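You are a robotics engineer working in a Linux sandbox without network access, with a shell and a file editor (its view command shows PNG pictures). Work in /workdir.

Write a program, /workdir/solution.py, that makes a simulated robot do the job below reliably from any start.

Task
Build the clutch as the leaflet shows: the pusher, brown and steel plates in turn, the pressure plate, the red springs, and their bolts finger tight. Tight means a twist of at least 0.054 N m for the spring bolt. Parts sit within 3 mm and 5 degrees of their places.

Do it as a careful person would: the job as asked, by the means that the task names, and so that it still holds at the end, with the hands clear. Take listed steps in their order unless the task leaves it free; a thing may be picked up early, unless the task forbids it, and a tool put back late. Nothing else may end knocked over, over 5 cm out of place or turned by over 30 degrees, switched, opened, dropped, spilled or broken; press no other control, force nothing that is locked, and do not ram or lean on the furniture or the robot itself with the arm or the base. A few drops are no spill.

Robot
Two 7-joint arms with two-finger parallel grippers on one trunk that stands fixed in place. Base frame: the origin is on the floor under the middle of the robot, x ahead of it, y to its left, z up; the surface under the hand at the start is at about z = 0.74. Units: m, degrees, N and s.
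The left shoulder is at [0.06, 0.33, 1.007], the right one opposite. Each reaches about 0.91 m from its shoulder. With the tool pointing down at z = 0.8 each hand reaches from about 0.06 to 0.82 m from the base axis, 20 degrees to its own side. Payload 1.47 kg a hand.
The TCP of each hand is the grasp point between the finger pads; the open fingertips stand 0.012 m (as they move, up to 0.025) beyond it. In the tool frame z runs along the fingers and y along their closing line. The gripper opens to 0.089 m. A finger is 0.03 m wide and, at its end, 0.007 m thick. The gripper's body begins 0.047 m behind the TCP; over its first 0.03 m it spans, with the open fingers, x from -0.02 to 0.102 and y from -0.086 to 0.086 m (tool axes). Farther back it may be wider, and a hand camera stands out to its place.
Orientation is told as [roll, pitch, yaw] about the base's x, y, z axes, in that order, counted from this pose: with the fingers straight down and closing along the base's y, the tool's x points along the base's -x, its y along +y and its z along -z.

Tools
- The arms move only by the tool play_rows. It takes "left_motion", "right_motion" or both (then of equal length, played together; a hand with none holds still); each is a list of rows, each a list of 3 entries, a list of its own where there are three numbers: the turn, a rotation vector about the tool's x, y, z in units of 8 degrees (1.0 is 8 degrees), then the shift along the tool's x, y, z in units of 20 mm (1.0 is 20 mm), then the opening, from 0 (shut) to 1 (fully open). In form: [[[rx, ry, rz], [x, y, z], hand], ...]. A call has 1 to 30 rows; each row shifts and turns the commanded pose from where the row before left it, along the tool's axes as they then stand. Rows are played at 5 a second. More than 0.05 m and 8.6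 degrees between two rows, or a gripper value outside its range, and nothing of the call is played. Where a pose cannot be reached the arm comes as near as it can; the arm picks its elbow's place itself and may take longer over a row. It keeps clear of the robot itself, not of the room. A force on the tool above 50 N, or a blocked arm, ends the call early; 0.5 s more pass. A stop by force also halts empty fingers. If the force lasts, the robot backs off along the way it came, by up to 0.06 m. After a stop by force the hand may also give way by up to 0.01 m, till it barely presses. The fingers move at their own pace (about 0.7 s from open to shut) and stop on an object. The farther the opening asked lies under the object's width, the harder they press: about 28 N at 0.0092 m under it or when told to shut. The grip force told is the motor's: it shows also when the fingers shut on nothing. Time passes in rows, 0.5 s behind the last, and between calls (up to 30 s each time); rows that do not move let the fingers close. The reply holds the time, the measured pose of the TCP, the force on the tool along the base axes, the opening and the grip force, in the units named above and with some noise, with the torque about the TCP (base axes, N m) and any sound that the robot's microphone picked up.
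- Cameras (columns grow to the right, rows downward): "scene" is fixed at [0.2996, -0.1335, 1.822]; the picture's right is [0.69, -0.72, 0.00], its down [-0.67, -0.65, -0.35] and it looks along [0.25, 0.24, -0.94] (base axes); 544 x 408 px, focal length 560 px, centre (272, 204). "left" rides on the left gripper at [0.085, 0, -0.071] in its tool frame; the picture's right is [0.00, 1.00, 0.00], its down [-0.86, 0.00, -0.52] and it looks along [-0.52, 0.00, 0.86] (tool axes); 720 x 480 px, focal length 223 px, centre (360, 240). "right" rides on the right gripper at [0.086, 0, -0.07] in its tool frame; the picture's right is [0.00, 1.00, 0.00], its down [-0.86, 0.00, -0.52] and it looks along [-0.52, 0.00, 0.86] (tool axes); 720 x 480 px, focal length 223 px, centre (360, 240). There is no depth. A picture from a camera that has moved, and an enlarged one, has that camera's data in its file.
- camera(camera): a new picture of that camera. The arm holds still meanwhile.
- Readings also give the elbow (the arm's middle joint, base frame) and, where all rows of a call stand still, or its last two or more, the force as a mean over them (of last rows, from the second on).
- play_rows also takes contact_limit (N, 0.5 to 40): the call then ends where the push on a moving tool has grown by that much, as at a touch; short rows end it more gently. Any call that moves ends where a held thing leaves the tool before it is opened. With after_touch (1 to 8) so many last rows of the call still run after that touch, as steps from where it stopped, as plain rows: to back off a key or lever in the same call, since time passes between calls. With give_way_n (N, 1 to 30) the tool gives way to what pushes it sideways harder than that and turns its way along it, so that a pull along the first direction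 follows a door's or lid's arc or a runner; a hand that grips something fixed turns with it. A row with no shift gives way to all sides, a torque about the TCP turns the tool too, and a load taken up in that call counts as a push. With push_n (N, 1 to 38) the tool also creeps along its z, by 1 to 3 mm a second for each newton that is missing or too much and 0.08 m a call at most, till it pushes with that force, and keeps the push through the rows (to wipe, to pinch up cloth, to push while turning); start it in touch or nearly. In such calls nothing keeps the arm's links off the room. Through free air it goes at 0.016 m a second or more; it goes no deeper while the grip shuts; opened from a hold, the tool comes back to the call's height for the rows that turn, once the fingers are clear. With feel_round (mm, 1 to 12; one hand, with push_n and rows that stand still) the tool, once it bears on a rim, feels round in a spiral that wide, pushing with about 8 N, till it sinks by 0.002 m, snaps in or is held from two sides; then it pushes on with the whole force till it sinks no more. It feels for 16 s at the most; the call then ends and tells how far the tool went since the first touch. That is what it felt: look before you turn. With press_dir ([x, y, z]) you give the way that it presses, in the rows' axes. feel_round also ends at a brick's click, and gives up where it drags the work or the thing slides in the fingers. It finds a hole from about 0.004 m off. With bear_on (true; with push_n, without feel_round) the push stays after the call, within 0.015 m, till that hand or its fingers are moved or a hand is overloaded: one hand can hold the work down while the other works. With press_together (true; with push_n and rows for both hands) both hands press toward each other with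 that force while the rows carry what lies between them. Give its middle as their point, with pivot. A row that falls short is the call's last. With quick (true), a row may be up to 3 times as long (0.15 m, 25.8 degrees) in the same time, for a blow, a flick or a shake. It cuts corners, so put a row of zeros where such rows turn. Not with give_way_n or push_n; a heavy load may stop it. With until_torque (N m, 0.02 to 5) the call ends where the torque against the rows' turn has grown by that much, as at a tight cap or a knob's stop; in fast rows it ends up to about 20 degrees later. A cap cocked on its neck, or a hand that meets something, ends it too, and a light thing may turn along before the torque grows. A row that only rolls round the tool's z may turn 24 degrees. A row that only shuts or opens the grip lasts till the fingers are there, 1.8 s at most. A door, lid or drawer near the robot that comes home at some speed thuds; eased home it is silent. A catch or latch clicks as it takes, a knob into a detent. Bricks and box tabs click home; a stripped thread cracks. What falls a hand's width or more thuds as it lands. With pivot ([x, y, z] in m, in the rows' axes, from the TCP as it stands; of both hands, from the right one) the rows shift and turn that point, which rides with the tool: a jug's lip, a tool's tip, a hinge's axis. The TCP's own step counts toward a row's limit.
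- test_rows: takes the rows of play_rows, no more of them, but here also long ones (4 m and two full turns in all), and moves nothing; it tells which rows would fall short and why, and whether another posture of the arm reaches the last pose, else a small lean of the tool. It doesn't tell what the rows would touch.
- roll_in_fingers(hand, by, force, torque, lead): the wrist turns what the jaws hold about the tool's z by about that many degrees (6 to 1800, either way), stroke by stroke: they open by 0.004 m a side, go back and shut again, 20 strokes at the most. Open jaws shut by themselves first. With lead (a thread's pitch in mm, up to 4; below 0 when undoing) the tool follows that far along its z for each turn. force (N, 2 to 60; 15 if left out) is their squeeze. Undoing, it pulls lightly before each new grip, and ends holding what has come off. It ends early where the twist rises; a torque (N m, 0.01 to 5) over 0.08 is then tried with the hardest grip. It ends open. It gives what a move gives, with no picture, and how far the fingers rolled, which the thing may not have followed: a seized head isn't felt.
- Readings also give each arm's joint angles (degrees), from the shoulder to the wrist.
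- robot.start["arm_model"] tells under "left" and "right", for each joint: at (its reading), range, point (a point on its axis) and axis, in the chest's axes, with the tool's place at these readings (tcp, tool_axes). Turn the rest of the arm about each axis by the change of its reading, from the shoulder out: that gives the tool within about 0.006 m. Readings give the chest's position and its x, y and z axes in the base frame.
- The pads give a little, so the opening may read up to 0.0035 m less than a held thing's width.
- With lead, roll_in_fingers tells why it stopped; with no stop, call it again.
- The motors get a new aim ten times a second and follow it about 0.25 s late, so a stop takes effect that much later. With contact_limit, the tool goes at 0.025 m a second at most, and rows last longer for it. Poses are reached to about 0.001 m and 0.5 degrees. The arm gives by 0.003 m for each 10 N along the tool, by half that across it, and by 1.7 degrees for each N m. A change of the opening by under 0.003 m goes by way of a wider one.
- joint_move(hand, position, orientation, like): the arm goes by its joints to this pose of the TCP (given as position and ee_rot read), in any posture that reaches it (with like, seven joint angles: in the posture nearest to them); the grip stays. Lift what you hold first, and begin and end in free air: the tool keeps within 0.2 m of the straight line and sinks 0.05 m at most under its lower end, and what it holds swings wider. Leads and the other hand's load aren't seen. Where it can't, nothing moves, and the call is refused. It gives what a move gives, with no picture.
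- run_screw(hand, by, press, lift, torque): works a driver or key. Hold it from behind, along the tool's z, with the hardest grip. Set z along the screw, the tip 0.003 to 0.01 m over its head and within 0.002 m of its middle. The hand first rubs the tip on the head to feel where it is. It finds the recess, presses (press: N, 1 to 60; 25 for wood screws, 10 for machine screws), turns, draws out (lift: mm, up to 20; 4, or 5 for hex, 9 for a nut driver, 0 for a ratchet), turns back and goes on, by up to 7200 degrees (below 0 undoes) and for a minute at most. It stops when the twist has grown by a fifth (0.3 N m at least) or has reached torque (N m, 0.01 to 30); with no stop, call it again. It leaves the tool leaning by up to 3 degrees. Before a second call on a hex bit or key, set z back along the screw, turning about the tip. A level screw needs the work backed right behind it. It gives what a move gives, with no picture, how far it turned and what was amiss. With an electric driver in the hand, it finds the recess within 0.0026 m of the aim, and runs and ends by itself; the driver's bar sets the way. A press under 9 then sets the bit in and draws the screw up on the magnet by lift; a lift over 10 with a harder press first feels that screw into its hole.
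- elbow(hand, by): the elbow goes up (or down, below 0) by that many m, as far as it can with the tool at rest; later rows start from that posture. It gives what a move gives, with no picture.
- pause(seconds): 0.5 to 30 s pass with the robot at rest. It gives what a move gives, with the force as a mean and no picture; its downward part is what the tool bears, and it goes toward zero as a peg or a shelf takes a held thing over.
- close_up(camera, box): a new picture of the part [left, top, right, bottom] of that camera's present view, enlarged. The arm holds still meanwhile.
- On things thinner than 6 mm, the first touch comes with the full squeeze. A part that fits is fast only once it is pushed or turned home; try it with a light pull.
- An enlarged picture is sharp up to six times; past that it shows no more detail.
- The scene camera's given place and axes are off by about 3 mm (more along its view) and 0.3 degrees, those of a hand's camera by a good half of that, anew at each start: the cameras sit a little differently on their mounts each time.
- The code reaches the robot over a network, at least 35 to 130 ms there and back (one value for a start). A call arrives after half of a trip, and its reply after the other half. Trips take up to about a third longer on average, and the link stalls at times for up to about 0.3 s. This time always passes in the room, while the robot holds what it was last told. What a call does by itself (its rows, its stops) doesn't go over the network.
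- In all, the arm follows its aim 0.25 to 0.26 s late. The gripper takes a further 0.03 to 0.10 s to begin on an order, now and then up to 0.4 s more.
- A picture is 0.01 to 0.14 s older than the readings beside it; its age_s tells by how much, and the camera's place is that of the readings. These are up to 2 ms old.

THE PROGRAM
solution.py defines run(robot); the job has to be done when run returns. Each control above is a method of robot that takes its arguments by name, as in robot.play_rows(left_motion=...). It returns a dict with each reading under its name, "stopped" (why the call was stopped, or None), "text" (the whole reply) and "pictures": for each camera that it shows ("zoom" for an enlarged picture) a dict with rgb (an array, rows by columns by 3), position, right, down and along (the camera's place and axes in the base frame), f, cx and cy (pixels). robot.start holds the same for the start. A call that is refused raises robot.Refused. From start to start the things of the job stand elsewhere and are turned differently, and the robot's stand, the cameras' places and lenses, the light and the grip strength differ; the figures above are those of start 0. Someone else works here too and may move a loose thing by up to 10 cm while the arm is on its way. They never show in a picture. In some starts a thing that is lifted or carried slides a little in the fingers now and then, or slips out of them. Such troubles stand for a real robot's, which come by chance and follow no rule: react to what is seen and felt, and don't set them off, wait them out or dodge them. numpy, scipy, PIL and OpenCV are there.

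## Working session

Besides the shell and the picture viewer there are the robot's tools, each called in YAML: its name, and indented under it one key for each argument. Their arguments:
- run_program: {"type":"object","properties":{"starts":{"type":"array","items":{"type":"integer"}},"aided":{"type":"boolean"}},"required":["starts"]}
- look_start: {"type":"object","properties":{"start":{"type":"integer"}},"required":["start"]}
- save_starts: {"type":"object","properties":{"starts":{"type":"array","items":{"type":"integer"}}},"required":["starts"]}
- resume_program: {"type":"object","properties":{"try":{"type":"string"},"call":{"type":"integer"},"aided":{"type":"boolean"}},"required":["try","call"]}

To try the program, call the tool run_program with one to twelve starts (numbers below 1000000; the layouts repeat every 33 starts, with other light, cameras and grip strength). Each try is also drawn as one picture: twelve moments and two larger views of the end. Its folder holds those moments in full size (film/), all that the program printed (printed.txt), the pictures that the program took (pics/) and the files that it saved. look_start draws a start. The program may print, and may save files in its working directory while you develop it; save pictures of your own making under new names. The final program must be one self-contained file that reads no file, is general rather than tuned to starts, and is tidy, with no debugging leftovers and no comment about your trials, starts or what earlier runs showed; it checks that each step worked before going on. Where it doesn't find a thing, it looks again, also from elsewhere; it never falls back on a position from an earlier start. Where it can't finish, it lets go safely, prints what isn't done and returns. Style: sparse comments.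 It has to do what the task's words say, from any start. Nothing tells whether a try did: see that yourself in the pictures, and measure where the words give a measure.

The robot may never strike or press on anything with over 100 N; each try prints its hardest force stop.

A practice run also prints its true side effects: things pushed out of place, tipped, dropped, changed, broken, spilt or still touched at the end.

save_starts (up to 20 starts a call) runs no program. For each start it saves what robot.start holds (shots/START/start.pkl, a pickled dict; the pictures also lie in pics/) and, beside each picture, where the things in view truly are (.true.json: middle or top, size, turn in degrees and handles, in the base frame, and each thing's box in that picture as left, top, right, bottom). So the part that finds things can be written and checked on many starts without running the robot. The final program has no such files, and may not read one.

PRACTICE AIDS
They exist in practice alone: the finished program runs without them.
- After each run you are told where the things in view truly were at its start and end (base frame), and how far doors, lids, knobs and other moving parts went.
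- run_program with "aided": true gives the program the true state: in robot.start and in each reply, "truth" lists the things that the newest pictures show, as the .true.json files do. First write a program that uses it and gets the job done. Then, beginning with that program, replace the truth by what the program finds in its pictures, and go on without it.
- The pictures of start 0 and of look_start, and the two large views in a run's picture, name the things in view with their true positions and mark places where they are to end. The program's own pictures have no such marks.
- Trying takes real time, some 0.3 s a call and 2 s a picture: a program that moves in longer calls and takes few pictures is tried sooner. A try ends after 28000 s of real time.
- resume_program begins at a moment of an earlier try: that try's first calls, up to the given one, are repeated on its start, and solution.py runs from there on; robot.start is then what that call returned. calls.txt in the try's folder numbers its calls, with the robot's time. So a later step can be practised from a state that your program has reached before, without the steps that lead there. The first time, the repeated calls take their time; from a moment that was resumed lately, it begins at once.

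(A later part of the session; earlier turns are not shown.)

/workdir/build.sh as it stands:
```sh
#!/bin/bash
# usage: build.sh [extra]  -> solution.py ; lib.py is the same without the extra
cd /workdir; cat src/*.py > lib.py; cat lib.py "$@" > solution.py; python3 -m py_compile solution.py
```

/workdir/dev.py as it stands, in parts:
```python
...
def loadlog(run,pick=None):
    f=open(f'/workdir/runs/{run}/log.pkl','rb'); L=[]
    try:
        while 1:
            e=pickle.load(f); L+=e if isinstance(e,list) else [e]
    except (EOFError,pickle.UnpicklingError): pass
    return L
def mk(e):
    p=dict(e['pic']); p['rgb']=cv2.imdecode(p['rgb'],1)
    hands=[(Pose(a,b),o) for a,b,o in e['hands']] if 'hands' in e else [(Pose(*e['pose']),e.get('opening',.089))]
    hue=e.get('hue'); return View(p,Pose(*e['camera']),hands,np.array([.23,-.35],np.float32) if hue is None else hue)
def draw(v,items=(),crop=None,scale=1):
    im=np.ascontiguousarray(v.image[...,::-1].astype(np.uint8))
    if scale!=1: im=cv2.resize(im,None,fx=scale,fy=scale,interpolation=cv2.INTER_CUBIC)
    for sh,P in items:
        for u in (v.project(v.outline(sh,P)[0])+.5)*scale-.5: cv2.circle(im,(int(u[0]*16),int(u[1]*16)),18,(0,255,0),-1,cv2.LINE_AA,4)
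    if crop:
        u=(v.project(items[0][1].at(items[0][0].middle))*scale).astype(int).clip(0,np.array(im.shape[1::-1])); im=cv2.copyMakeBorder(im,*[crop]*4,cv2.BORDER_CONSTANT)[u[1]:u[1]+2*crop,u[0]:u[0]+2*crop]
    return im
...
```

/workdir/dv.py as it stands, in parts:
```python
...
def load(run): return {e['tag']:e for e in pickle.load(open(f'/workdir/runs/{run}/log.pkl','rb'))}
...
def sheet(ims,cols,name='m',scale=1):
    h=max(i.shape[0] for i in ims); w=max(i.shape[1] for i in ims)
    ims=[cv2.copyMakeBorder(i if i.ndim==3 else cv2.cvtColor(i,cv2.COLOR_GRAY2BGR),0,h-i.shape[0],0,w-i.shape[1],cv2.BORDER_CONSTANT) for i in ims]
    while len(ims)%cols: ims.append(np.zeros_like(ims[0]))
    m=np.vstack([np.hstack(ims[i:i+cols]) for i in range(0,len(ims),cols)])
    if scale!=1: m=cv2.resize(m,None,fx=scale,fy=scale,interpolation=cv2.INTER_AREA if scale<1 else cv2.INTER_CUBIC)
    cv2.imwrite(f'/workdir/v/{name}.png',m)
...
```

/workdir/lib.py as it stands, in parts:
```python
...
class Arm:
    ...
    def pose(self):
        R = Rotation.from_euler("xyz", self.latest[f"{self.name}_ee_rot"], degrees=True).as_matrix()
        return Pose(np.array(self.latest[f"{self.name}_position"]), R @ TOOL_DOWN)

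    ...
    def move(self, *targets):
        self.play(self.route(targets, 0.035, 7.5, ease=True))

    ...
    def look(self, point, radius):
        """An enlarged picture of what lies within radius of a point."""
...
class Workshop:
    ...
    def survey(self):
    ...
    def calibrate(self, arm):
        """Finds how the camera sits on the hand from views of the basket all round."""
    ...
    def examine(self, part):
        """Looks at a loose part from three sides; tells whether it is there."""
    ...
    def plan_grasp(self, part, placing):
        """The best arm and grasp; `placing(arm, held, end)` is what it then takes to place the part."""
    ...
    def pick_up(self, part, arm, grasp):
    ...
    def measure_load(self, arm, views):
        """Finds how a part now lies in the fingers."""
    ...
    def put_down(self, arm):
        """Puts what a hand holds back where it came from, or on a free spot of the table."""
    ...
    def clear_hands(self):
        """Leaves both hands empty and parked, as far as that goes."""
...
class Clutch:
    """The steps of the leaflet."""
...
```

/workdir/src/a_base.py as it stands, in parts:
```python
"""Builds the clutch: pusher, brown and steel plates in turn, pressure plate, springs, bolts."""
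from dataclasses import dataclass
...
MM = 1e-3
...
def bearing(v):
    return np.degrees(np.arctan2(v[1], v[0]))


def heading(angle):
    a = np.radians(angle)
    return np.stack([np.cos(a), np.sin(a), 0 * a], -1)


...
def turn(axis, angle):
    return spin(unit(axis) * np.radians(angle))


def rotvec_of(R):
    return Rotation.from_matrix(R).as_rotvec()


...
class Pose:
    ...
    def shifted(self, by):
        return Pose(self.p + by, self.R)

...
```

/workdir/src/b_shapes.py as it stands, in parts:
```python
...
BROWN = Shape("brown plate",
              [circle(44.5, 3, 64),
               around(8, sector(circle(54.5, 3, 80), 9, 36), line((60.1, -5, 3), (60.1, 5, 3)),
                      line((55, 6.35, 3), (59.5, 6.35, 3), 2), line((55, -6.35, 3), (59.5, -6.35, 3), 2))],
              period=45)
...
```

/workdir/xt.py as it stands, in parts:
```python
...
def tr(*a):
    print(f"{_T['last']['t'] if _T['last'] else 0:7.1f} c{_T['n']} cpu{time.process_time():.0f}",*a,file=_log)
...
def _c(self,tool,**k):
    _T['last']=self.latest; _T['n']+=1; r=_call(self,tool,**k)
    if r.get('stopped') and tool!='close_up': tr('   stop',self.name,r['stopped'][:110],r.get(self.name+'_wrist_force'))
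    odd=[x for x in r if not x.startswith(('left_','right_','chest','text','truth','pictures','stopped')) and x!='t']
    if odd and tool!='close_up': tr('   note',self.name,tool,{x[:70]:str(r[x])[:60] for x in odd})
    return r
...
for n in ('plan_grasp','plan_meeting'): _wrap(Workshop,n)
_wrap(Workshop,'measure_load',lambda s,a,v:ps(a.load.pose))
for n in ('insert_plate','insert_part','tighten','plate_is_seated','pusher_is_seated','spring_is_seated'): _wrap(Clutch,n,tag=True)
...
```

```bash
cd /workdir && grep -v "sup view_b\|sup fit_b\|jump\|> view_b\|  view_basket" runs/026_start114/trace.txt | cut -c1-210 | sed -n 4,75p
```

```text
   11.1 c5 cpu1    note left play_rows {"left joints allow a turn about the tool's z of": '[170.0, -180.0]'}
   14.2 c7 cpu1    note left play_rows {"left joints allow a turn about the tool's z of": '[210.0, -150.0]'}
   19.6 c10 cpu1    note right play_rows {"right joints allow a turn about the tool's z of": '[160.0, -200.0]'}
   22.6 c12 cpu1    note right play_rows {"right joints allow a turn about the tool's z of": '[230.0, -270.0]'}
   25.5 c14 cpu1    note right play_rows {"right joints allow a turn about the tool's z of": '[110.0, -260.0]'}
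   28.0 c16 cpu4      sup find_basket (v0, v1, v2, v3, v4, v5) basket [526.6 108.8 740. ] y90.4 t0.0 0.61
   28.0 c16 cpu13   survey  -> None [526.6 108.8 740. ] y90.4 t0.0 T([552.8 383.9 740. ] y3.8 t0.0, [ 592.5 -146.5  740. ] y0.1 t0.0) R([681.7 112.5 740. ] y-0.2 t0.0) pre[662, -216, 763] bro[486, 306, 763] bro
   28.0 c16 cpu13 > calibrate  left
   42.1 c17 cpu13    note left play_rows {"left joints allow a turn about the tool's z of": '[150.0, -200.0]'}
   44.2 c19 cpu13    note left play_rows {"left joints allow a turn about the tool's z of": '[150.0, -200.0]'}
   46.3 c21 cpu13    note left play_rows {"left joints allow a turn about the tool's z of": '[160.0, -190.0]'}
   48.4 c23 cpu13    note left play_rows {"left joints allow a turn about the tool's z of": '[120.0, -240.0]'}
   52.4 c25 cpu13    note left play_rows {"left joints allow a turn about the tool's z of": '[290.0, -100.0]'}
   58.5 c27 cpu13    note left play_rows {"left joints allow a turn about the tool's z of": '[100.0, -290.0]'}
   60.4 c29 cpu13    note left play_rows {"left joints allow a turn about the tool's z of": '[90.0, -300.0]'}
   60.4 c30 cpu14      sup calibrate (v6, v7, v8, v9, v10, v11, v12) basket [528.  110.2 740. ] y90.2 t0.0 0.71
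   60.4 c30 cpu14   calibrate  left -> None [ 84.6   1.  -68.4]
   60.4 c30 cpu14 > calibrate  right
   65.8 c31 cpu14    note left play_rows {"left joints allow a turn about the tool's z of": '[240.0, -280.0]'}
   71.1 c33 cpu14    note right play_rows {"right joints allow a turn about the tool's z of": '[200.0, -180.0]'}
   73.3 c35 cpu14    note right play_rows {"right joints allow a turn about the tool's z of": '[190.0, -190.0]'}
   75.4 c37 cpu14    note right play_rows {"right joints allow a turn about the tool's z of": '[210.0, -170.0]'}
   77.7 c39 cpu14    note right play_rows {"right joints allow a turn about the tool's z of": '[230.0, -190.0]'}
   81.7 c41 cpu14    note right play_rows {"right joints allow a turn about the tool's z of": '[110.0, -270.0]'}
   88.0 c43 cpu14    note right play_rows {"right joints allow a turn about the tool's z of": '[290.0, -80.0]'}
   89.9 c45 cpu14    note right play_rows {"right joints allow a turn about the tool's z of": '[300.0, -70.0]'}
   89.9 c46 cpu14      sup calibrate (v13, v14, v15, v16, v17, v18, v19) basket [528.  110.2 740. ] y90.0 t0.0 0.77
   89.9 c46 cpu14   calibrate  right -> None [ 85.1  -1.4 -69.5]
   89.9 c46 cpu14 ===== the pusher
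   89.9 c46 cpu14 > insert_part  pusher None 61 58
   89.9 c46 cpu14 > examine  ['bolt', 'pusher']@[758. 240. 755.]
   96.0 c47 cpu15    note right play_rows {"right joints allow a turn about the tool's z of": '[280.0, -240.0]'}
  101.6 c49 cpu15    note left play_rows {"left joints allow a turn about the tool's z of": '[190.0, -190.0]'}
  103.9 c51 cpu15    note left play_rows {"left joints allow a turn about the tool's z of": '[200.0, -190.0]'}
  106.3 c53 cpu15    note left play_rows {"left joints allow a turn about the tool's z of": '[220.0, -170.0]'}
  106.3 c54 cpu22   recognise_part (v20, v21, v22) (bolt, pusher) [0.758 0.24  0.755] -> (bolt, [757.4 238.7 740.2] y-0.0 t0.0, 0.5496) 
  106.3 c54 cpu22   examine  ['bolt']@[757. 239. 752.] -> True 
  106.3 c54 cpu22 > examine  ['bolt', 'pusher']@[680. 142. 767.]
  116.5 c55 cpu22    note left play_rows {"left joints allow a turn about the tool's z of": '[190.0, -190.0]'}
  118.9 c57 cpu23    note left play_rows {"left joints allow a turn about the tool's z of": '[170.0, -180.0]'}
  121.3 c59 cpu23    note left play_rows {"left joints allow a turn about the tool's z of": '[220.0, -160.0]'}
  121.3 c60 cpu31   recognise_part (v23, v24, v25) (bolt, pusher) [0.68  0.142 0.767] -> (pusher, [680.  139.3 748.2] y0.0 t0.0, 0.6456) 
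  121.3 c60 cpu31   examine  ['pusher']@[680. 139. 759.] -> True 
  121.3 c61 cpu32   plan_grasp  ['pusher']@[680. 139. 759.]  -> (left, G(end1 [680.  139.3 788.4] y0.0 t180.0 c0.8)) 
  121.3 c61 cpu32 > pick_up  ['pusher']@[680. 139. 759.] left G(end1 [680.  139.3 788.4] y0.0 t180.0 c0.8)
  133.8 c62 cpu32    note left play_rows {"left joints allow a turn about the tool's z of": '[220.0, -170.0]'}
  133.8 c63 cpu32      sup pick_up (v26) pusher [680.1 138.9 748.2] y0.0 t0.1 0.03
  133.8 c63 cpu32 ! pick_up the pusher is no longer where it was
  133.8 c63 cpu32 ! insert_part the pusher is no longer where it was
  138.5 c64 cpu32    note left play_rows {"left joints allow a turn about the tool's z of": '[240.0, -280.0]'}
  139.3 c65 cpu32 > survey 
  140.9 c66 cpu32    note left play_rows {"left joints allow a turn about the tool's z of": '[240.0, -260.0]'}
  143.8 c68 cpu32    note left play_rows {"left joints allow a turn about the tool's z of": '[170.0, -180.0]'}
  146.7 c70 cpu32    note left play_rows {"left joints allow a turn about the tool's z of": '[210.0, -150.0]'}
  152.1 c73 cpu32    note right play_rows {"right joints allow a turn about the tool's z of": '[160.0, -200.0]'}
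  155.1 c75 cpu32    note right play_rows {"right joints allow a turn about the tool's z of": '[220.0, -270.0]'}
  158.2 c77 cpu32    note right play_rows {"right joints allow a turn about the tool's z of": '[110.0, -260.0]'}
  162.7 c79 cpu32    note right play_rows {"right joints allow a turn about the tool's z of": '[280.0, -240.0]'}
  163.7 c80 cpu35      sup find_basket (v27, v28, v29, v30, v31, v32) basket [527.4 109.7 740. ] y89.9 t0.0 0.73
  163.7 c80 cpu45   survey  -> None [527.4 109.7 740. ] y89.9 t0.0 T([552.6 381.1 740. ] y3.8 t0.0, [ 592.2 -145.2  740. ] y0.1 t0.0) R([681.6 109.9 740. ] y-0.0 t0.0) pre[662, -214, 763] bro[488, 306, 763] bro
  163.7 c80 cpu45 > pusher_is_seated  left
  180.0 c81 cpu45    note left play_rows {"left joints allow a turn about the tool's z of": '[170.0, -180.0]'}
  180.0 c82 cpu45      sup pusher_is_seated (v33) pusher [527.6 110.1 784.3] y-0.0 t0.0 0.31
  180.0 c82 cpu45   pusher_is_seated  left -> False 
  180.0 c82 cpu45 > insert_part  pusher None 61 58
  180.0 c82 cpu45 > examine  ['bolt', 'pusher']@[756. 238. 755.]
  184.1 c83 cpu45    note left play_rows {"left joints allow a turn about the tool's z of": '[190.0, -190.0]'}
  186.4 c85 cpu45    note left play_rows {"left joints allow a turn about the tool's z of": '[200.0, -190.0]'}
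  188.8 c87 cpu45    note left play_rows {"left joints allow a turn about the tool's z of": '[220.0, -170.0]'}
  188.8 c88 cpu53   recognise_part (v34, v35, v36) (bolt, pusher) [0.756 0.238 0.755] -> (bolt, [757.  238.4 739.9] y0.0 t0.0, 0.6557) 
  188.8 c88 cpu53   examine  ['bolt']@[757. 238. 752.] -> True 
  188.8 c88 cpu53 > examine  ['bolt', 'pusher']@[628.  18. 755.]
```

```bash
cd /workdir && for s in 114 121; do echo == $s; grep -B3 "left the" runs/026_start$s/trace.txt | grep -v "^--\|! " | cut -c1-230; done; grep -A12 "= the pusher" runs/026_start100/trace.txt | cut -c1-200 | tail -9; grep "plan_grasp" runs/026_start100/trace.txt | head -2 | cut -c1-200
```

```text
== 114
  356.2 c190 cpu86    note left play_rows {"left joints allow a turn about the tool's z of": '[90.0, -260.0]'}
  356.2 c190 cpu86   take left brown plate [487.6 307.1 760.4] y12.9 t0.3 0.0183 1 -> None w18.1
  357.3 c191 cpu86    note left play_rows {"left joints allow a turn about the tool's z of": '[90.0, -250.0]'}
  534.3 c310 cpu112    note left play_rows {"left joints allow a turn about the tool's z of": '[120.0, -280.0]'}
  534.3 c310 cpu112   pick_up  ['brown plate']@[628. 316. 763.] left G(end1 [678.6 321.6 782.8] y-84.1 t179.9 c0.0) -> None 
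  534.3 c310 cpu112 > view_basket  left M
  537.5 c311 cpu112    stop left stopped in row 14 (left hand): the held thing left the tool; the commanded pose is now the measured one [-0.6, -1.5, 0.1]
  537.5 c311 cpu112    note left play_rows {"left joints allow a turn about the tool's z of": '[160.0, -190.0]', 'heard': 'thud'}
  607.7 c348 cpu128    note left play_rows {"left joints allow a turn about the tool's z of": '[250.0, -100.0]'}
  607.7 c348 cpu128   pick_up  ['brown plate']@[478. 447. 763.] left G(end1 [427.6 444.5 783.3] y92.5 t179.6 c0.0) -> None 
  607.7 c348 cpu128 > view_basket  left M
  611.7 c349 cpu128    stop left stopped in row 17 (left hand): the held thing left the tool; the commanded pose is now the measured one [-0.1, -1.8, 0.1]
  611.7 c349 cpu128    note left play_rows {"left joints allow a turn about the tool's z of": '[210.0, -180.0]'}
  941.8 c586 cpu164    note right play_rows {"right joints allow a turn about the tool's z of": '[240.0, -160.0]'}
  941.8 c586 cpu164   pick_up  ['pressure plate']@[ 663. -215.  772.] right G(end1 [ 662.8 -214.9  799.5] y54.9 t179.8 c0.0) -> None 
  941.8 c586 cpu164 > view_basket  right M
  945.3 c587 cpu164    stop right stopped in row 15 (right hand): the held thing left the tool; the commanded pose is now the measured one [-1.2, 0.4, 0.1]
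  945.3 c587 cpu164    note right play_rows {"right joints allow a turn about the tool's z of": '[180.0, -200.0]', 'heard': 'thud'}
== 121
  660.5 c464 cpu80    note right play_rows {"right joints allow a turn about the tool's z of": '[250.0, -160.0]'}
  660.5 c464 cpu80   pick_up  ['pressure plate']@[ 650. -228.  772.] right G(end1 [ 649.7 -227.7  799.6] y53.1 t179.8 c0.0) -> None 
  660.5 c464 cpu80 > view_basket  right M
  664.6 c465 cpu80    stop right stopped in row 18 (right hand): the held thing left the tool; the commanded pose is now the measured one [-0.2, 0.2, -0.2]
  664.6 c465 cpu80    note right play_rows {"right joints allow a turn about the tool's z of": '[180.0, -180.0]'}
   97.9 c49 cpu14   jump right [ 360.  -399.9 1077.1] y10.0 t180.0 -> None [-12.3, -33.4, -0.6, 129.2, -0.2, 84.0, -22.7]
  102.5 c50 cpu14    note left play_rows {"left joints allow a turn about the tool's z of": '[190.0, -190.0]'}
  104.8 c52 cpu14    note left play_rows {"left joints allow a turn about the tool's z of": '[200.0, -220.0]'}
  107.0 c54 cpu14    note left play_rows {"left joints allow a turn about the tool's z of": '[220.0, -200.0]'}
  107.0 c55 cpu22   recognise_part (v20, v21, v22) (bolt, pusher) [0.772 0.328 0.755] -> (bolt, [771.8 325.3 739.3] y-0.0 t0.0, 0.6092) 
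  107.0 c55 cpu22   examine  ['bolt']@[772. 325. 751.] -> True 
  107.0 c55 cpu22 > examine  ['bolt', 'pusher']@[762.  16. 755.]
  117.9 c56 cpu22    note left play_rows {"left joints allow a turn about the tool's z of": '[180.0, -190.0]'}
  120.4 c58 cpu22    note left play_rows {"left joints allow a turn about the tool's z of": '[210.0, -180.0]'}
  122.8 c61 cpu30   plan_grasp  ['pusher']@[759.  12. 751.]  -> None 
  270.5 c119 cpu90   plan_grasp  ['pusher']@[759.  12. 750.]  -> None 
```

```bash
cd /workdir && sed -i "s/'pictures','stopped')) and x!='t'\]/'pictures','stopped')) and x!='t' and 'allow a turn' not in x]/" xt.py && cat > tr.sh <<'E'
#!/bin/bash
# tr.sh run pattern
grep -v "allow a turn[^,]*, [^,]*$" runs/$1/trace.txt | grep -E "$2" | sed 's/cpu[0-9]* *//; s/  */ /g' | cut -c1-${3:-170}
E
chmod +x tr.sh; for s in 114 121; do echo == $s; ./tr.sh 026_start$s " take |measure_load|release|sup plate_is|share|! [a-z_]*plate|! view" 130 | sed 's/-> None//; s/brown plate/br/; s/steel plate/st/; s/measure_load/ML/'; done; python3 - <<'E'
from dev import *
L=loadlog('026_start114'); print(len(L))
sheet([draw(mk(L[i])) for i in (23,26)]+[draw(mk(L[i])) for i in (2,29)],2,scale=.6)
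E
```

```text
== 114
 256.2 c115 take left pusher [652.3 162.4 768.4] y-0.0 t180.0 0.007 -1  w6.8
 268.4 c123 ML left (v47, v48)  [-0.5 -0.1 14. ] y-0.0 t0.5
 277.0 c132 take right pusher [460.5 3.8 991.1] y-0.4 t90.3 0.017 1  w16.6
 278.2 c133 release left 0.007  tool [460.8 17.9 991.4] y0.1 t90.1 w13.8
 299.3 c145 ML right (v50, v51)  [-0.8 -0.2 40.7] y180.0 t179.6
 316.8 c165 release right 0.0025  tool [529.2 109.8 838.3] y12.1 t179.6 w18.0
 356.2 c190 take left br [487.6 307.1 760.4] y12.9 t0.3 0.0183 1  w18.1
 357.3 c191 ! insert_plate the br left the left hand
 402.2 c210 share v63 brown M -> 0 
 402.2 c210 sup plate_is_seated (v63) br [528.1 110.3 779.2] y89.1 t0.2 0.59
 424.4 c225 take left br [486. 307. 760.] y11.8 t0.2 0.0183 1  w17.6
 433.2 c231 ML left (v69)  [ 1.4 -51.4 22.6] y-94.4 t179.7
 444.2 c243 release left 0.004  tool [523.2 59.3 836.6] y-4.6 t179.9 w22.3
 450.2 c248 share v70 brown M -> 0.7802 
 450.2 c248 sup plate_is_seated (v70) br [527.6 109.7 785.5] y90.0 t0.4 0.44
 477.5 c266 take right st [ 522.9 -215.1 759.3] y26.0 t0.6 0.0134 1  w12.5
 487.1 c273 ML right (v76)  [ -0.3 -48.4 22.9] y62.0 t179.6
 498.9 c286 release right 0.004  tool [529.3 62.2 837.4] y2.1 t179.5 w17.1
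 505.2 c291 share v77 brown M -> 0 
 505.2 c291 sup plate_is_seated (v77) st [527.8 109. 786.6] y91.3 t0.3 0.40
 532.3 c308 take left br [627.8 316.4 759.9] y8.9 t0.1 0.0183 1  w17.8
 537.5 c311 ! view_basket the br left the left hand
 537.5 c311 ! insert_plate the br left the left hand
 584.1 c331 share v88 brown M -> 0 
 584.1 c331 sup plate_is_seated (v88) br [527.6 109.8 785.8] y90.1 t0.5 0.54
 605.8 c346 take left br [478.4 446.7 760. ] y4.0 t0.4 0.0183 1  w17.7
 611.7 c349 ! view_basket the br left the left hand
 611.7 c349 ! insert_plate the br left the left hand
 657.8 c369 share v99 brown M -> 0 
 657.8 c369 sup plate_is_seated (v99) br [527.5 109.7 785.7] y90.0 t0.5 0.53
 677.8 c384 take left br [499.6 263.3 761.3] y16.4 t4.8 0.0183 1  w17.9
 685.5 c390 ML left (v105)  [-0.2 51.6 23.3] y-1.4 t179.1
 693.5 c398 release left 0.004  tool [528.7 161.8 836. ] y-1.2 t179.0 w22.3
 699.4 c403 share v106 brown M -> 0.7607 
 699.4 c403 sup plate_is_seated (v106) br [528. 111.2 790.4] y90.1 t0.1 0.41
 730.7 c423 take left st [523. -75.1 759.4] y7.0 t0.2 0.0134 1  w12.6
 739.6 c429 ML left (v112)  [ -3.4 -47.2 23.2] y-99.4 t179.3
 749.8 c440 release left 0.004  tool [523.2 63.1 835.8] y-9.3 t179.3 w17.8
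 755.8 c445 share v113 brown M -> 0 
 755.8 c445 sup plate_is_seated (v113) st [527.8 110.2 791.7] y90.4 t0.6 0.48
 778.4 c461 take left br [618.1 456.2 759.7] y34.9 t0.3 0.0183 1  w17.8
 787.5 c467 ML left (v119)  [ 0.8 -51.3 21.8] y57.9 t178.5
 798.8 c479 release left 0.004  tool [538.5 59.5 836.2] y13.1 t178.5 w22.1
 805.1 c484 share v120 brown M -> 0.7783 
 805.1 c484 sup plate_is_seated (v120) br [528. 110.1 794.8] y90.5 t0.2 0.49
 833.3 c502 take right st [662.7 -75.2 759.2] y11.9 t0.4 0.0134 1  w12.7
 840.9 c508 ML right (v126)  [ 2.7 46.3 23.1] y76.5 t179.4
 851.6 c519 release right 0.004  tool [482.6 118. 835.6] y76.3 t179.5 w17.9
 858.5 c525 share v127 brown M -> 0 
 858.5 c525 sup plate_is_seated (v127) st [527.6 110.1 795.2] y88.8 t0.4 0.62
 887.5 c543 take left br [572.6 238.8 756.5] y27.8 t4.9 0.0183 1  w17.6
 896.0 c549 ML left (v133)  [ 2. -51. 22.5] y41.4 t179.1
 907.9 c562 release left 0.004  tool [522.6 59.3 835. ] y-3.5 t179.0 w22.2
 913.8 c567 share v134 brown M -> 0.7769 
 913.8 c567 sup plate_is_seated (v134) br [528.3 110.8 799.4] y90.0 t0.2 0.60
 939.8 c584 take right pressure plate [ 663. -214.9 759.3] y9.9 t0.2 0.022 1  w21.9
 945.3 c587 ! view_basket the pressure plate left the right hand
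 945.3 c587 ! insert_plate the pressure plate left the right hand
 987.4 c606 share v145 brown M -> 0.7775 
 987.4 c606 sup plate_is_seated (v145) pressure plate [527.9 110.7 798.6] y90.4 t0.6 0.39
 1019.6 c627 take left pressure plate [555.6 -61.3 759. ] y10.0 t0.4 0.022 1  w21.7
 1027.2 c633 ML left (v151)  [-0.2 -0.2 38.5] y-45.1 t178.1
 1039.9 c647 release left 0.004  tool [527.8 110.8 856.1] y-45.0 t178.3 w25.3
 1045.5 c652 ! view_basket the basket is not where it was
 1045.5 c652 ! plate_is_seated the basket is not where it was
 1159.3 c701 ! view_basket the basket is not where it was
 1159.3 c701 ! plate_is_seated the basket is not where it was
== 121
 182.3 c88 take left pusher [751. 79.5 740.1] y0.0 t0.0 0.017 1  w16.8
 193.6 c95 ML left (v33, v34)  [-12. 0. 40.] y-180.0 t170.5
 201.8 c104 take right pusher [462.4 -24.7 991.5] y-179.6 t90.0 0.007 -1  w6.9
 202.9 c105 release left 0.007  tool [467. 16.7 993. ] y10.3 t87.6 w24.6
 221.3 c115 ML right (v35, v36)  [ 0.2 -0.1 15.2] y0.0 t0.1
 225.8 c119 take left pusher [459.3 -30.6 989.1] y-0.2 t90.0 0.017 1  w16.6
 226.9 c120 release right 0.007  tool [459.1 -45.8 988.9] y-0.2 t89.7 w14.0
 246.2 c132 ML left (v38, v39)  [-0.6 -0. 40.5] y180.0 t179.9
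 264.0 c154 release left 0.0025  tool [484.4 104.7 838.5] y15.4 t179.6 w18.5
 297.6 c176 take left br [545.1 439.1 759.8] y15.5 t0.2 0.0183 1  w18.0
 308.0 c182 ML left (v46)  [ 0.9 -51. 23. ] y57.3 t179.8
 317.4 c192 release left 0.004  tool [433.5 90.8 836.6] y-73.9 t179.7 w22.4
 323.9 c197 share v47 brown M -> 0.8093 
 323.9 c197 sup plate_is_seated (v47) br [482.2 104.6 785.1] y94.1 t0.4 0.57
 350.2 c216 take right st [ 509.8 -223.1 759.5] y24.1 t0.2 0.0134 1  w12.2
 358.8 c222 ML right (v53)  [ -0.4 -48.3 23.5] y62.2 t179.8
 367.1 c231 release right 0.004  tool [487.5 57.3 836.4] y5.7 t179.7 w17.1
 373.5 c236 share v54 brown M -> 0 
 373.5 c236 sup plate_is_seated (v54) st [483.6 104.1 786.5] y93.8 t0.1 0.45
 400.8 c254 take left br [507.5 304.4 760. ] y34.5 t0.5 0.0183 1  w17.6
 409.4 c260 ML left (v60)  [ 1.6 -51.8 23. ] y41.8 t179.8
 419.5 c271 release left 0.004  tool [482.2 52.7 836.7] y0.6 t179.7 w22.2
 425.3 c276 share v61 brown M -> 0.8033 
 425.3 c276 sup plate_is_seated (v61) br [483.8 104.4 789.6] y94.1 t0.1 0.46
 456.0 c295 take left st [514.4 -83.1 759.8] y5.1 t0.1 0.0134 1  w12.7
 465.5 c302 ML left (v67)  [ -3.6 -47. 22.8] y-100.9 t179.9
 475.2 c313 release left 0.004  tool [480.5 57.7 836.6] y-6.7 t179.8 w17.6
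 481.8 c319 share v68 brown M -> 0 
 481.8 c319 sup plate_is_seated (v68) st [483.5 104.9 791.5] y95.0 t0.3 0.49
 503.4 c335 take left br [410.6 476.7 760.3] y29.6 t0.9 0.0183 1  w17.9
 512.9 c342 ML left (v74)  [ 0.6 51.1 22.5] y44.2 t179.4
 521.2 c351 release left 0.004  tool [480. 155.5 836.7] y3.1 t179.1 w22.8
 527.2 c356 share v75 brown M -> 0.8031 
 527.2 c356 sup plate_is_seated (v75) br [482.4 105.1 794.6] y93.8 t0.2 0.52
 554.5 c375 take right st [654.2 -87.7 758.6] y10.2 t0.7 0.0134 1  w12.7
 562.0 c381 ML right (v81)  [ 3. 46.3 21. ] y76.3 t179.5
 574.1 c395 release right 0.004  tool [437. 109.8 837.2] y80.0 t179.3 w17.5
 580.7 c401 share v82 brown M -> 0 
 580.7 c401 sup plate_is_seated (v82) st [482.5 104.6 795.7] y93.8 t0.5 0.61
 605.6 c418 take left br [373.3 341.5 760.2] y38.6 t0.6 0.0183 1  w18.0
 614.2 c424 ML left (v88)  [ 1. -51.5 21.9] y37.7 t179.5
 625.7 c437 release left 0.004  tool [479.1 53. 835.1] y-3.4 t179.7 w22.4
 632.3 c443 share v89 brown M -> 0.8085 
 632.3 c443 sup plate_is_seated (v89) br [482.5 104.1 799.2] y94.0 t0.3 0.62
 657.8 c461 take right pressure plate [ 649.6 -227.8 759.4] y8.1 t0.2 0.022 1  w21.8
 664.6 c465 ! view_basket the pressure plate left the right hand
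 664.6 c465 ! insert_plate the pressure plate left the right hand
 708.6 c484 share v100 brown M -> 0.7825 
 708.6 c484 sup plate_is_seated (v100) pressure plate [483.3 104.6 798.5] y93.8 t0.9 0.37
 708.6 c484 ! insert_plate no pressure plate could be found and reached
 749.3 c503 ! view_basket the basket is not where it was
 749.3 c503 ! plate_is_seated the basket is not where it was
 795.3 c523 share v114 brown M -> 0.786 
 795.3 c523 sup plate_is_seated (v114) pressure plate [484. 104.5 798.6] y94.2 t0.3 0.39
 795.3 c523 ! insert_plate no pressure plate could be found and reached
 841.7 c543 share v121 brown M -> 0.7684 
 841.7 c543 sup plate_is_seated (v121) pressure plate [483.7 104.6 798.6] y93.3 t1.0 0.41
 841.7 c543 ! insert_plate no pressure plate could be found and reached
172
```

View /workdir/v/m.png

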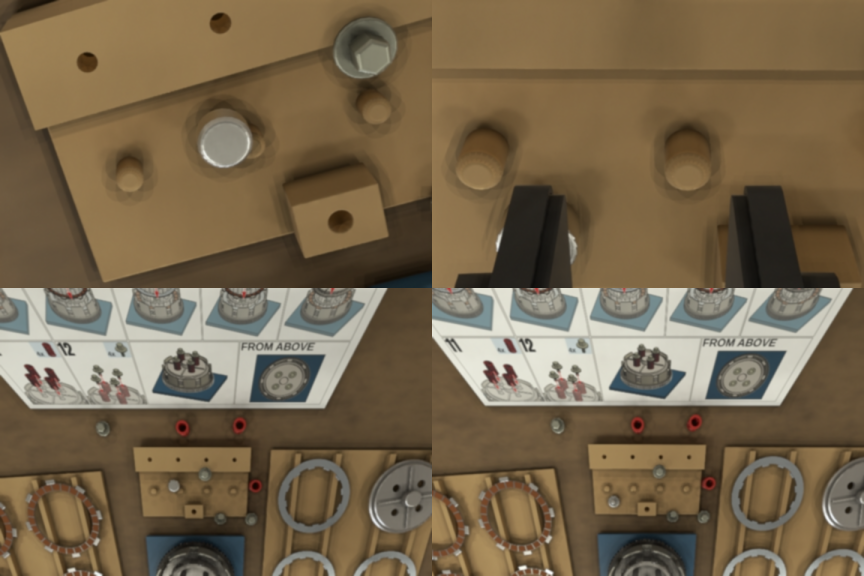

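```bash
cd /workdir && cat > exp11.py <<'E'
def run(robot):
    C=Clutch(robot); W=C.shop; W.survey(); a=W.arms[0]; W.calibrate(a)
    for i in range(22):
        deep=6.5*MM*(i%3!=2)
        try:
            part=[p for p in W.table.loose if BROWN in p.shapes][0]
            if not W.examine(part): W.table.loose.remove(part); continue
            arm,g=W.plan_grasp(part,lambda arm,*_:0 if arm is a else 9)
            if part.pose.p[2]>.759 and part.pose.tilt<2: g.tool=g.tool.shifted(-Z*deep)
            else: deep=0
            W.pick_up(part,arm,g); t0=arm.latest['t']; n=arm.load.pose; T=arm.pose; out=[]
            arm.move(T.shifted(Z*.04))
            for d in (heading(bearing(np.array([.5,.36,0])-T.p))*.16,0*Z):
                arm.move(T.shifted(Z*.06+d)); W.measure_load(arm,[arm.look((arm.pose@arm.load.pose).p,.066)]); q=arm.load.pose
                out.append(f"{((q.p-n.p)*1e3).round(1)} r{np.degrees(rotvec_of(q.R@n.R.T)).round(0)}")
            print(i,round(deep*1e3+2.2,1),*out)
            W.put_down(arm); W.table.loose.insert(0,part)
        except Trouble as e:
            print(i,round(deep*1e3+2.2,1),'TROUBLE',e,round(a.latest['t']-t0,1) if 't0' in dir() else ''); W.clear_hands(); W.survey()
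E
./build.sh xt.py exp11.py; python3 - <<'E'
from dev import *
L=loadlog('026_start114'); L2=loadlog('026_start121')
i=[k for k,e in enumerate(L) if e['t']>1040][0]; j=[k for k,e in enumerate(L2) if e['t']>700][0]; print(i,j)
sheet([draw(mk(e)) for e in (L[i],L[-2],L2[j],L2[j-1])],2,scale=.7)
E
```

```text
152 100
```

View /workdir/v/m.png

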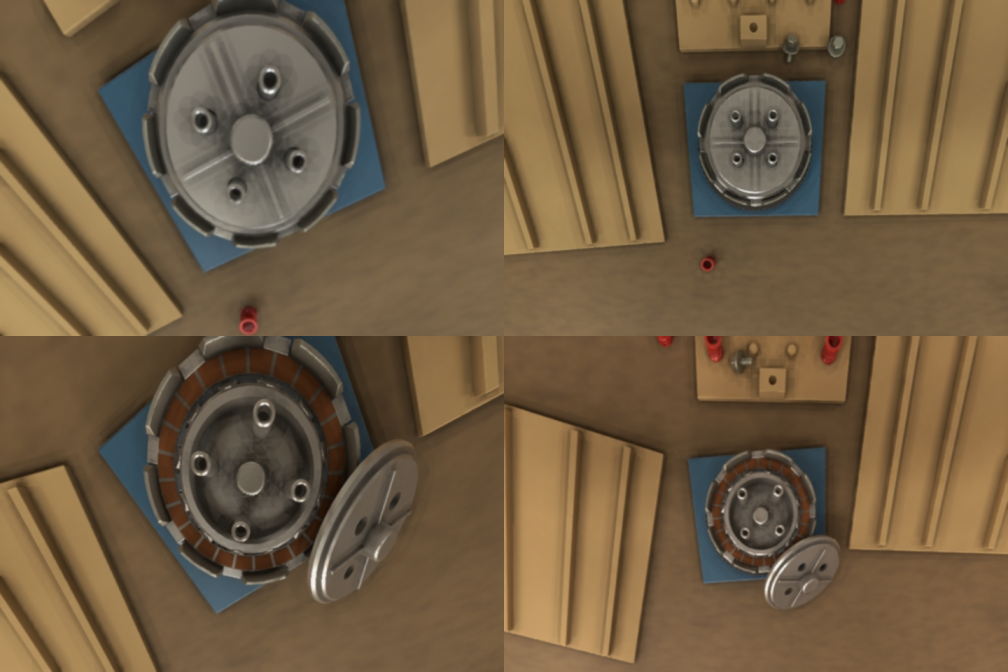

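run_program:
  starts: [114,121,133]

```text
start 114: the program ran to its end; ended at 1163 s after 814 calls; force stops 0; side effects: none; picture: runs/027_start114/film.png
truly, at the start (base frame, m): clutch basket middle [0.528, 0.11, 0.788], turned -90.0 degrees; friction plate middle [0.479, 0.447, 0.761], turned -86.0 degrees; friction plate middle [0.488, 0.307, 0.761], turned -77.0 degrees; friction plate middle [0.618, 0.456, 0.761], turned -100.0 degrees; friction plate middle [0.628, 0.316, 0.761], turned -81.0 degrees; steel plate middle [0.523, -0.075, 0.761], turned -83.0 degrees; steel plate middle [0.523, -0.215, 0.761], turned -94.0 degrees; steel plate middle [0.663, -0.075, 0.761], turned -78.0 degrees; pressure plate middle [0.663, -0.215, 0.771], turned -80.0 degrees; clutch pusher middle [0.68, 0.139, 0.758], turned 76.0 degrees; clutch spring middle [0.395, 0.176, 0.753], turned -100.0 degrees; clutch spring middle [0.68, 0.016, 0.753], turned -76.0 degrees; clutch spring middle [0.761, 0.043, 0.753], turned -174.0 degrees; clutch spring middle [0.758, 0.124, 0.753], turned -175.0 degrees; spring bolt middle [0.757, 0.238, 0.752], turned -159.0 degrees; spring bolt middle [0.697, 0.092, 0.764], turned 178.0 degrees
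truly, at the end (base frame, m): clutch basket middle [0.528, 0.11, 0.788], turned -90.0 degrees; friction plate middle [0.48, 0.452, 0.761], turned -87.0 degrees; friction plate middle [0.5, 0.318, 0.761], turned -84.0 degrees; friction plate middle [0.62, 0.46, 0.761], turned -101.0 degrees; friction plate middle [0.628, 0.32, 0.761], turned -82.0 degrees; steel plate middle [0.523, -0.075, 0.761], turned -83.0 degrees; steel plate middle [0.523, -0.215, 0.761], turned -94.0 degrees; steel plate middle [0.663, -0.075, 0.761], turned -78.0 degrees; pressure plate middle [0.663, -0.215, 0.771], turned -80.0 degrees; clutch pusher middle [0.68, 0.139, 0.758], turned 76.0 degrees; clutch spring middle [0.395, 0.176, 0.753], turned -100.0 degrees; clutch spring middle [0.68, 0.016, 0.753], turned -76.0 degrees; clutch spring middle [0.761, 0.043, 0.753], turned -174.0 degrees; clutch spring middle [0.758, 0.124, 0.753], turned -175.0 degrees; spring bolt middle [0.757, 0.238, 0.752], turned -159.0 degrees; spring bolt middle [0.697, 0.092, 0.764], turned 178.0 degrees
0 8.7 [ 1.9 -0.2 -0. ] r[ 1. -0.  2.] [ 2.3 -0.3 -0.2] r[ 1. -0.  1.]
1 8.7 [ 0.8 -0.8 -0.1] r[ 1. -0.  0.] [ 1.1 -0.9 -0.2] r[ 1. -0. -0.]
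2 2.2 [ 0.4  0.3 -0.4] r[ 1. -0. -0.] [ 0.8  0.4 -0.6] r[ 0. -0. -1.]
3 8.7 [ 0.8  0.  -0.2] r[ 1. -0.  0.] [ 1.2  0.1 -0.4] r[ 1. -0. -0.]
4 8.7 TROUBLE the brown plate cannot be made out in the fingers 3.8
5 2.2 [ 1.5 -0.2 -0.2] r[ 0. -0.  1.] [ 1.8 -0.2 -0.3] r[ 0. -0.  1.]
6 8.7 [ 0.7 -0.2 -0.2] r[ 0. -0.  0.] [ 0.8 -0.3 -0.1] r[ 0. -0.  0.]
7 8.7 TROUBLE the brown plate cannot be made out in the fingers 3.8
8 2.2 [ 2.1 -0.6 -0.6] r[ 1. -2.  3.] [ 2.3 -0.5 -0.7] r[ 1. -2.  3.]
9 8.7 [ 2.3 -1.1 -0. ] r[ 0. -0.  1.] [ 2.7 -0.7 -0.3] r[0. 0. 1.]
10 8.7 TROUBLE the brown plate left the left hand 2.0
11 2.2 [ 1.9 -0.2 -0.5] r[0. 0. 1.] [ 2.  -0.1 -0.6] r[0. 0. 1.]
12 8.7 [ 1.9 -0.2 -0.4] r[ 0. -0.  1.] [ 2.1 -0.1 -0.4] r[ 0. -0.  1.]
13 8.7 [ 0.9 -1.1 -0.1] r[ 0. -0.  1.] [ 1.1 -1.  -0.2] r[ 0. -0.  1.]
14 2.2 [ 0.7 -1.2  0. ] r[ 0. -0. -0.] [ 0.8 -1.1 -0.2] r[-0. -0. -0.]
15 8.7 [ 0.8 -0.5  0.1] r[ 0. -0. -0.] [ 0.9 -0.5  0.1] r[ 0. -0.  0.]
16 8.7 [ 1.9 -0.9  0.1] r[ 0. -1.  1.] [ 2.1 -0.9  0.1] r[ 0. -1.  1.]
17 2.2 [ 0.1 -0.  -1. ] r[ 0.  0. -1.] [ 0.1 -0.  -0.9] r[ 0.  0. -1.]
18 8.7 [ 1.9 -0.4 -0.1] r[1. 0. 1.] [ 2.1 -0.1 -0.3] r[1. 0. 1.]
19 8.7 TROUBLE the brown plate left the left hand 2.0
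20 2.2 [-0.4 -0.7 -0.1] r[ 1. -0. -2.] [-0.2 -0.6 -0.2] r[ 1. -0. -2.]
21 8.7 [-0.  -0.5 -0.1] r[ 0. -0. -1.] [-0.  -0.6 -0.1] r[ 0. -0. -1.]

start 121: the program ran to its end; ended at 1069 s after 801 calls; force stops 0; side effects: none; picture: runs/027_start121/film.png
truly, at the start (base frame, m): clutch basket middle [0.483, 0.105, 0.788], turned -86.0 degrees; friction plate middle [0.41, 0.477, 0.761], turned -106.0 degrees; friction plate middle [0.373, 0.342, 0.761], turned -97.0 degrees; friction plate middle [0.545, 0.439, 0.761], turned -120.0 degrees; friction plate middle [0.508, 0.304, 0.761], turned -101.0 degrees; steel plate middle [0.514, -0.083, 0.761], turned -85.0 degrees; steel plate middle [0.51, -0.223, 0.761], turned -96.0 degrees; steel plate middle [0.654, -0.088, 0.761], turned -80.0 degrees; pressure plate middle [0.65, -0.228, 0.771], turned -82.0 degrees; clutch pusher middle [0.751, 0.079, 0.751], turned 44.0 degrees; clutch spring middle [0.648, 0.153, 0.761], turned 89.0 degrees; clutch spring middle [0.665, 0.209, 0.753], turned -172.0 degrees; clutch spring middle [0.768, -0.134, 0.753], turned 126.0 degrees; clutch spring middle [0.646, 0.03, 0.761], turned 89.0 degrees; spring bolt middle [0.756, 0.132, 0.752], turned -62.0 degrees; spring bolt middle [0.768, -0.178, 0.752], turned 117.0 degrees
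truly, at the end (base frame, m): clutch basket middle [0.483, 0.105, 0.788], turned -86.0 degrees; friction plate middle [0.413, 0.475, 0.761], turned -107.0 degrees; friction plate middle [0.37, 0.326, 0.761], turned -94.0 degrees; friction plate middle [0.532, 0.347, 0.761], turned -173.0 degrees; friction plate middle [0.528, 0.35, 0.764], turned 171.0 degrees; steel plate middle [0.514, -0.083, 0.761], turned -85.0 degrees; steel plate middle [0.51, -0.223, 0.761], turned -96.0 degrees; steel plate middle [0.654, -0.088, 0.761], turned -80.0 degrees; pressure plate middle [0.65, -0.228, 0.771], turned -82.0 degrees; clutch pusher middle [0.751, 0.079, 0.751], turned 44.0 degrees; clutch spring middle [0.648, 0.153, 0.761], turned 89.0 degrees; clutch spring middle [0.665, 0.209, 0.753], turned -172.0 degrees; clutch spring middle [0.768, -0.134, 0.753], turned 126.0 degrees; clutch spring middle [0.646, 0.03, 0.761], turned 89.0 degrees; spring bolt middle [0.756, 0.132, 0.752], turned -62.0 degrees; spring bolt middle [0.768, -0.178, 0.752], turned 117.0 degrees
0 8.7 [ 1.3 -0.8  0.1] r[-0.  0.  1.] [ 1.6 -0.4 -0.1] r[-0.  0.  1.]
1 8.7 [ 2.1 -0.7 -0.8] r[ 1. -0.  2.] [ 2.3 -0.3 -1. ] r[ 1. -0.  2.]
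2 2.2 [ 1.5 -0.8 -0.3] r[0. 0. 0.] [ 1.6 -0.7 -0.5] r[0. 0. 0.]
3 8.7 [1.7 0.2 6. ] r[-2. -0.  1.] [1.7 0.2 5.9] r[-2. -0.  1.]
4 8.7 [ 1.5 -1.3 -0.3] r[ 0. -0.  1.] [ 1.6 -1.2 -0.4] r[ 0. -0.  1.]
5 2.2 [ 1.  -0.6 -0.3] r[ 0.  0. -0.] [ 1.1 -0.5 -0.4] r[ 0.  0. -0.]
6 8.7 [-0.2 -0.3  6.3] r[ 1. -2.  2.] [2.1 0.  8.3] r[-3.  2.  2.]
7 8.7 [ 1.4 -0.2  0.2] r[ 0. -0.  1.] [1.6 0.  0.1] r[ 0. -0.  1.]
8 2.2 [ 1.5 -0.4 -0.4] r[ 1. -0.  1.] [ 1.7 -0.  -0.6] r[0. 0. 1.]
9 8.7 [ 0.3 -0.6  5.3] r[-2. -1.  1.] [ 0.3 -0.3  6.3] r[-2.  0.  1.]
10 8.7 [-0.2 -1.  -0.1] r[ 0. -0. -2.] [ 0.  -0.7 -0.3] r[ 0.  0. -1.]
11 2.2 TROUBLE the brown plate left the left hand 3.9
12 8.7 [ 1.  -0.2 -0.2] r[-1.  0.  0.] [ 1.  -0.  -0.2] r[-0.  1.  0.]
13 8.7 [ 0.1 -0.3  0.2] r[ 0. -0. -1.] [ 0.2 -0.1  0.2] r[ 0.  0. -1.]
14 2.2 [ 1.  -0.3  0.1] r[-1. -0.  0.] [ 1.  -0.2  0.1] r[-1.  0.  0.]
15 2.2 [ 1.2  0.3 -0.2] r[-1.  0. -0.] [ 1.1  0.5 -0. ] r[-1.  0. -0.]
16 8.7 [ 1.2 -0.7 -0.1] r[-0. -0.  1.] [ 1.3 -0.5 -0.1] r[0. 0. 1.]
17 2.2 TROUBLE the brown plate left the left hand 3.8
18 8.7 [ 0.4 -0.4 -0.1] r[-1.  0. -0.] [ 0.4 -0.5 -0.2] r[-1.  0.  0.]
19 8.7 [ 0.1  0.6 -0.6] r[-1.  1.  1.] [ 0.   0.6 -0.5] r[-1.  1.  1.]
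20 2.2 [ 0.8  0.8 -0.7] r[-1.  1.  1.] [ 0.9  0.9 -0.5] r[-1.  0.  1.]
21 8.7 [ 0.1 -0.4 -0.5] r[-0.  0.  0.] [ 0.1 -0.1 -0.2] r[-0.  0.  1.]

start 133: the program ran to its end; ended at 1071 s after 777 calls; force stops 0; side effects: none; picture: runs/027_start133/film.png
truly, at the start (base frame, m): clutch basket middle [0.517, 0.053, 0.788], turned -82.0 degrees; friction plate middle [0.498, 0.403, 0.761], turned -91.0 degrees; friction plate middle [0.495, 0.263, 0.761], turned -82.0 degrees; friction plate middle [0.638, 0.399, 0.761], turned -105.0 degrees; friction plate middle [0.635, 0.259, 0.761], turned -86.0 degrees; steel plate middle [0.526, -0.131, 0.761], turned -84.0 degrees; steel plate middle [0.524, -0.271, 0.761], turned -95.0 degrees; steel plate middle [0.666, -0.133, 0.761], turned -79.0 degrees; pressure plate middle [0.664, -0.273, 0.771], turned -81.0 degrees; clutch pusher middle [0.759, 0.012, 0.751], turned -16.0 degrees; clutch spring middle [0.751, 0.241, 0.753], turned 60.0 degrees; clutch spring middle [0.346, 0.033, 0.753], turned 77.0 degrees; clutch spring middle [0.672, 0.04, 0.761], turned 90.0 degrees; clutch spring middle [0.612, 0.019, 0.748], turned 99.0 degrees; spring bolt middle [0.693, 0.162, 0.752], turned -106.0 degrees; spring bolt middle [0.772, 0.325, 0.752], turned -54.0 degrees
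truly, at the end (base frame, m): clutch basket middle [0.517, 0.053, 0.788], turned -82.0 degrees; friction plate middle [0.498, 0.403, 0.761], turned -91.0 degrees; friction plate middle [0.513, 0.342, 0.764], turned -91.0 degrees; friction plate middle [0.638, 0.399, 0.761], turned -105.0 degrees; friction plate middle [0.636, 0.259, 0.761], turned -87.0 degrees; steel plate middle [0.526, -0.131, 0.761], turned -84.0 degrees; steel plate middle [0.524, -0.271, 0.761], turned -95.0 degrees; steel plate middle [0.666, -0.133, 0.761], turned -79.0 degrees; pressure plate middle [0.664, -0.273, 0.771], turned -81.0 degrees; clutch pusher middle [0.759, 0.012, 0.751], turned -16.0 degrees; clutch spring middle [0.751, 0.241, 0.753], turned 60.0 degrees; clutch spring middle [0.346, 0.033, 0.753], turned 77.0 degrees; clutch spring middle [0.672, 0.04, 0.761], turned 90.0 degrees; clutch spring middle [0.612, 0.019, 0.748], turned 99.0 degrees; spring bolt middle [0.693, 0.162, 0.752], turned -106.0 degrees; spring bolt middle [0.772, 0.325, 0.752], turned -54.0 degrees
0 8.7 [ 1.6 -0.4  0.2] r[0. 0. 1.] [ 1.8 -0.2  0. ] r[0. 0. 1.]
1 8.7 [ 0.9 -0.1  0. ] r[-0. -0.  0.] [ 1.1  0.1 -0.1] r[-0. -0.  0.]
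2 2.2 [ 1.3 -0.2 -0.5] r[-0.  0.  0.] [ 1.4 -0.2 -0.4] r[-0.  0.  0.]
3 8.7 [1.1 0.2 0.2] r[-0. -0.  0.] [1.1 0.3 0.2] r[-0. -0.  1.]
4 8.7 [1.2 0.2 0.2] r[-0. -0.  0.] [ 1.3  0.4 -0. ] r[-0. -0.  0.]
5 2.2 [ 2.1  0.3 -0.2] r[-0. -0.  1.] [ 2.2  0.3 -0.2] r[-0. -0.  1.]
6 8.7 [ 1.2 -0.3  5.4] r[-1.  0.  3.] [ 1.2 -0.4  5.6] r[-1.  0.  3.]
7 8.7 [ 0.5  0.  -0.1] r[-0. -0. -0.] [ 0.6  0.1 -0.1] r[-0. -0. -0.]
8 2.2 [ 0.7 -0.2 -0.3] r[0. 0. 0.] [ 0.9 -0.  -0.5] r[0. 0. 0.]
9 8.7 [ 0.5 -1.   0.2] r[ 0.  0. -1.] [ 0.6 -1.   0.2] r[ 0.  0. -1.]
10 8.7 [ 0.6 -0.3  0.1] r[-0.  0. -0.] [ 0.7 -0.2  0.1] r[-0.  0.  0.]
11 2.2 [ 0.6 -0.3  0.2] r[-0.  0.  0.] [ 0.9 -0.3 -0.1] r[-0.  0.  0.]
12 8.7 [ 0.9 -0.5  0.1] r[-0. -0.  0.] [ 1.2 -0.5 -0.1] r[-0. -0.  0.]
13 8.7 [ 0.7 -0.  -0.3] r[ 0. -0. -0.] [ 0.8  0.  -0.3] r[ 0. -0. -0.]
14 2.2 [ 0.7 -0.7 -0.3] r[-0. -0. -0.] [ 1.  -0.6 -0.6] r[-0. -0. -0.]
15 8.7 [ 1.1 -0.1 -0. ] r[-0. -0.  1.] [ 1.1 -0.2  1. ] r[ 0. -4.  0.]
16 8.7 [ 0.5 -1.2  1.8] r[ 2. -3. -0.] [ 0.2 -1.2  1.9] r[ 2. -3. -0.]
17 2.2 [ 0.9 -0.4 -0. ] r[ 0. -0.  0.] [ 1.2 -0.3 -0.2] r[ 0. -0.  0.]
18 8.7 [ 1.  -0.7 -0.1] r[0. 0. 1.] [ 1.2 -0.7 -0.2] r[-0. -0.  0.]
19 8.7 [ 1.2 -0.3 -0.1] r[-0. -0.  0.] [ 1.2 -0.2 -0. ] r[ 0. -0.  0.]
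20 2.2 TROUBLE the brown plate left the left hand 3.7
21 8.7 [-0.3  0.3  0. ] r[-0.  0.  1.] [-0.2  0.1 -0. ] r[-0.  0.  1.]
```

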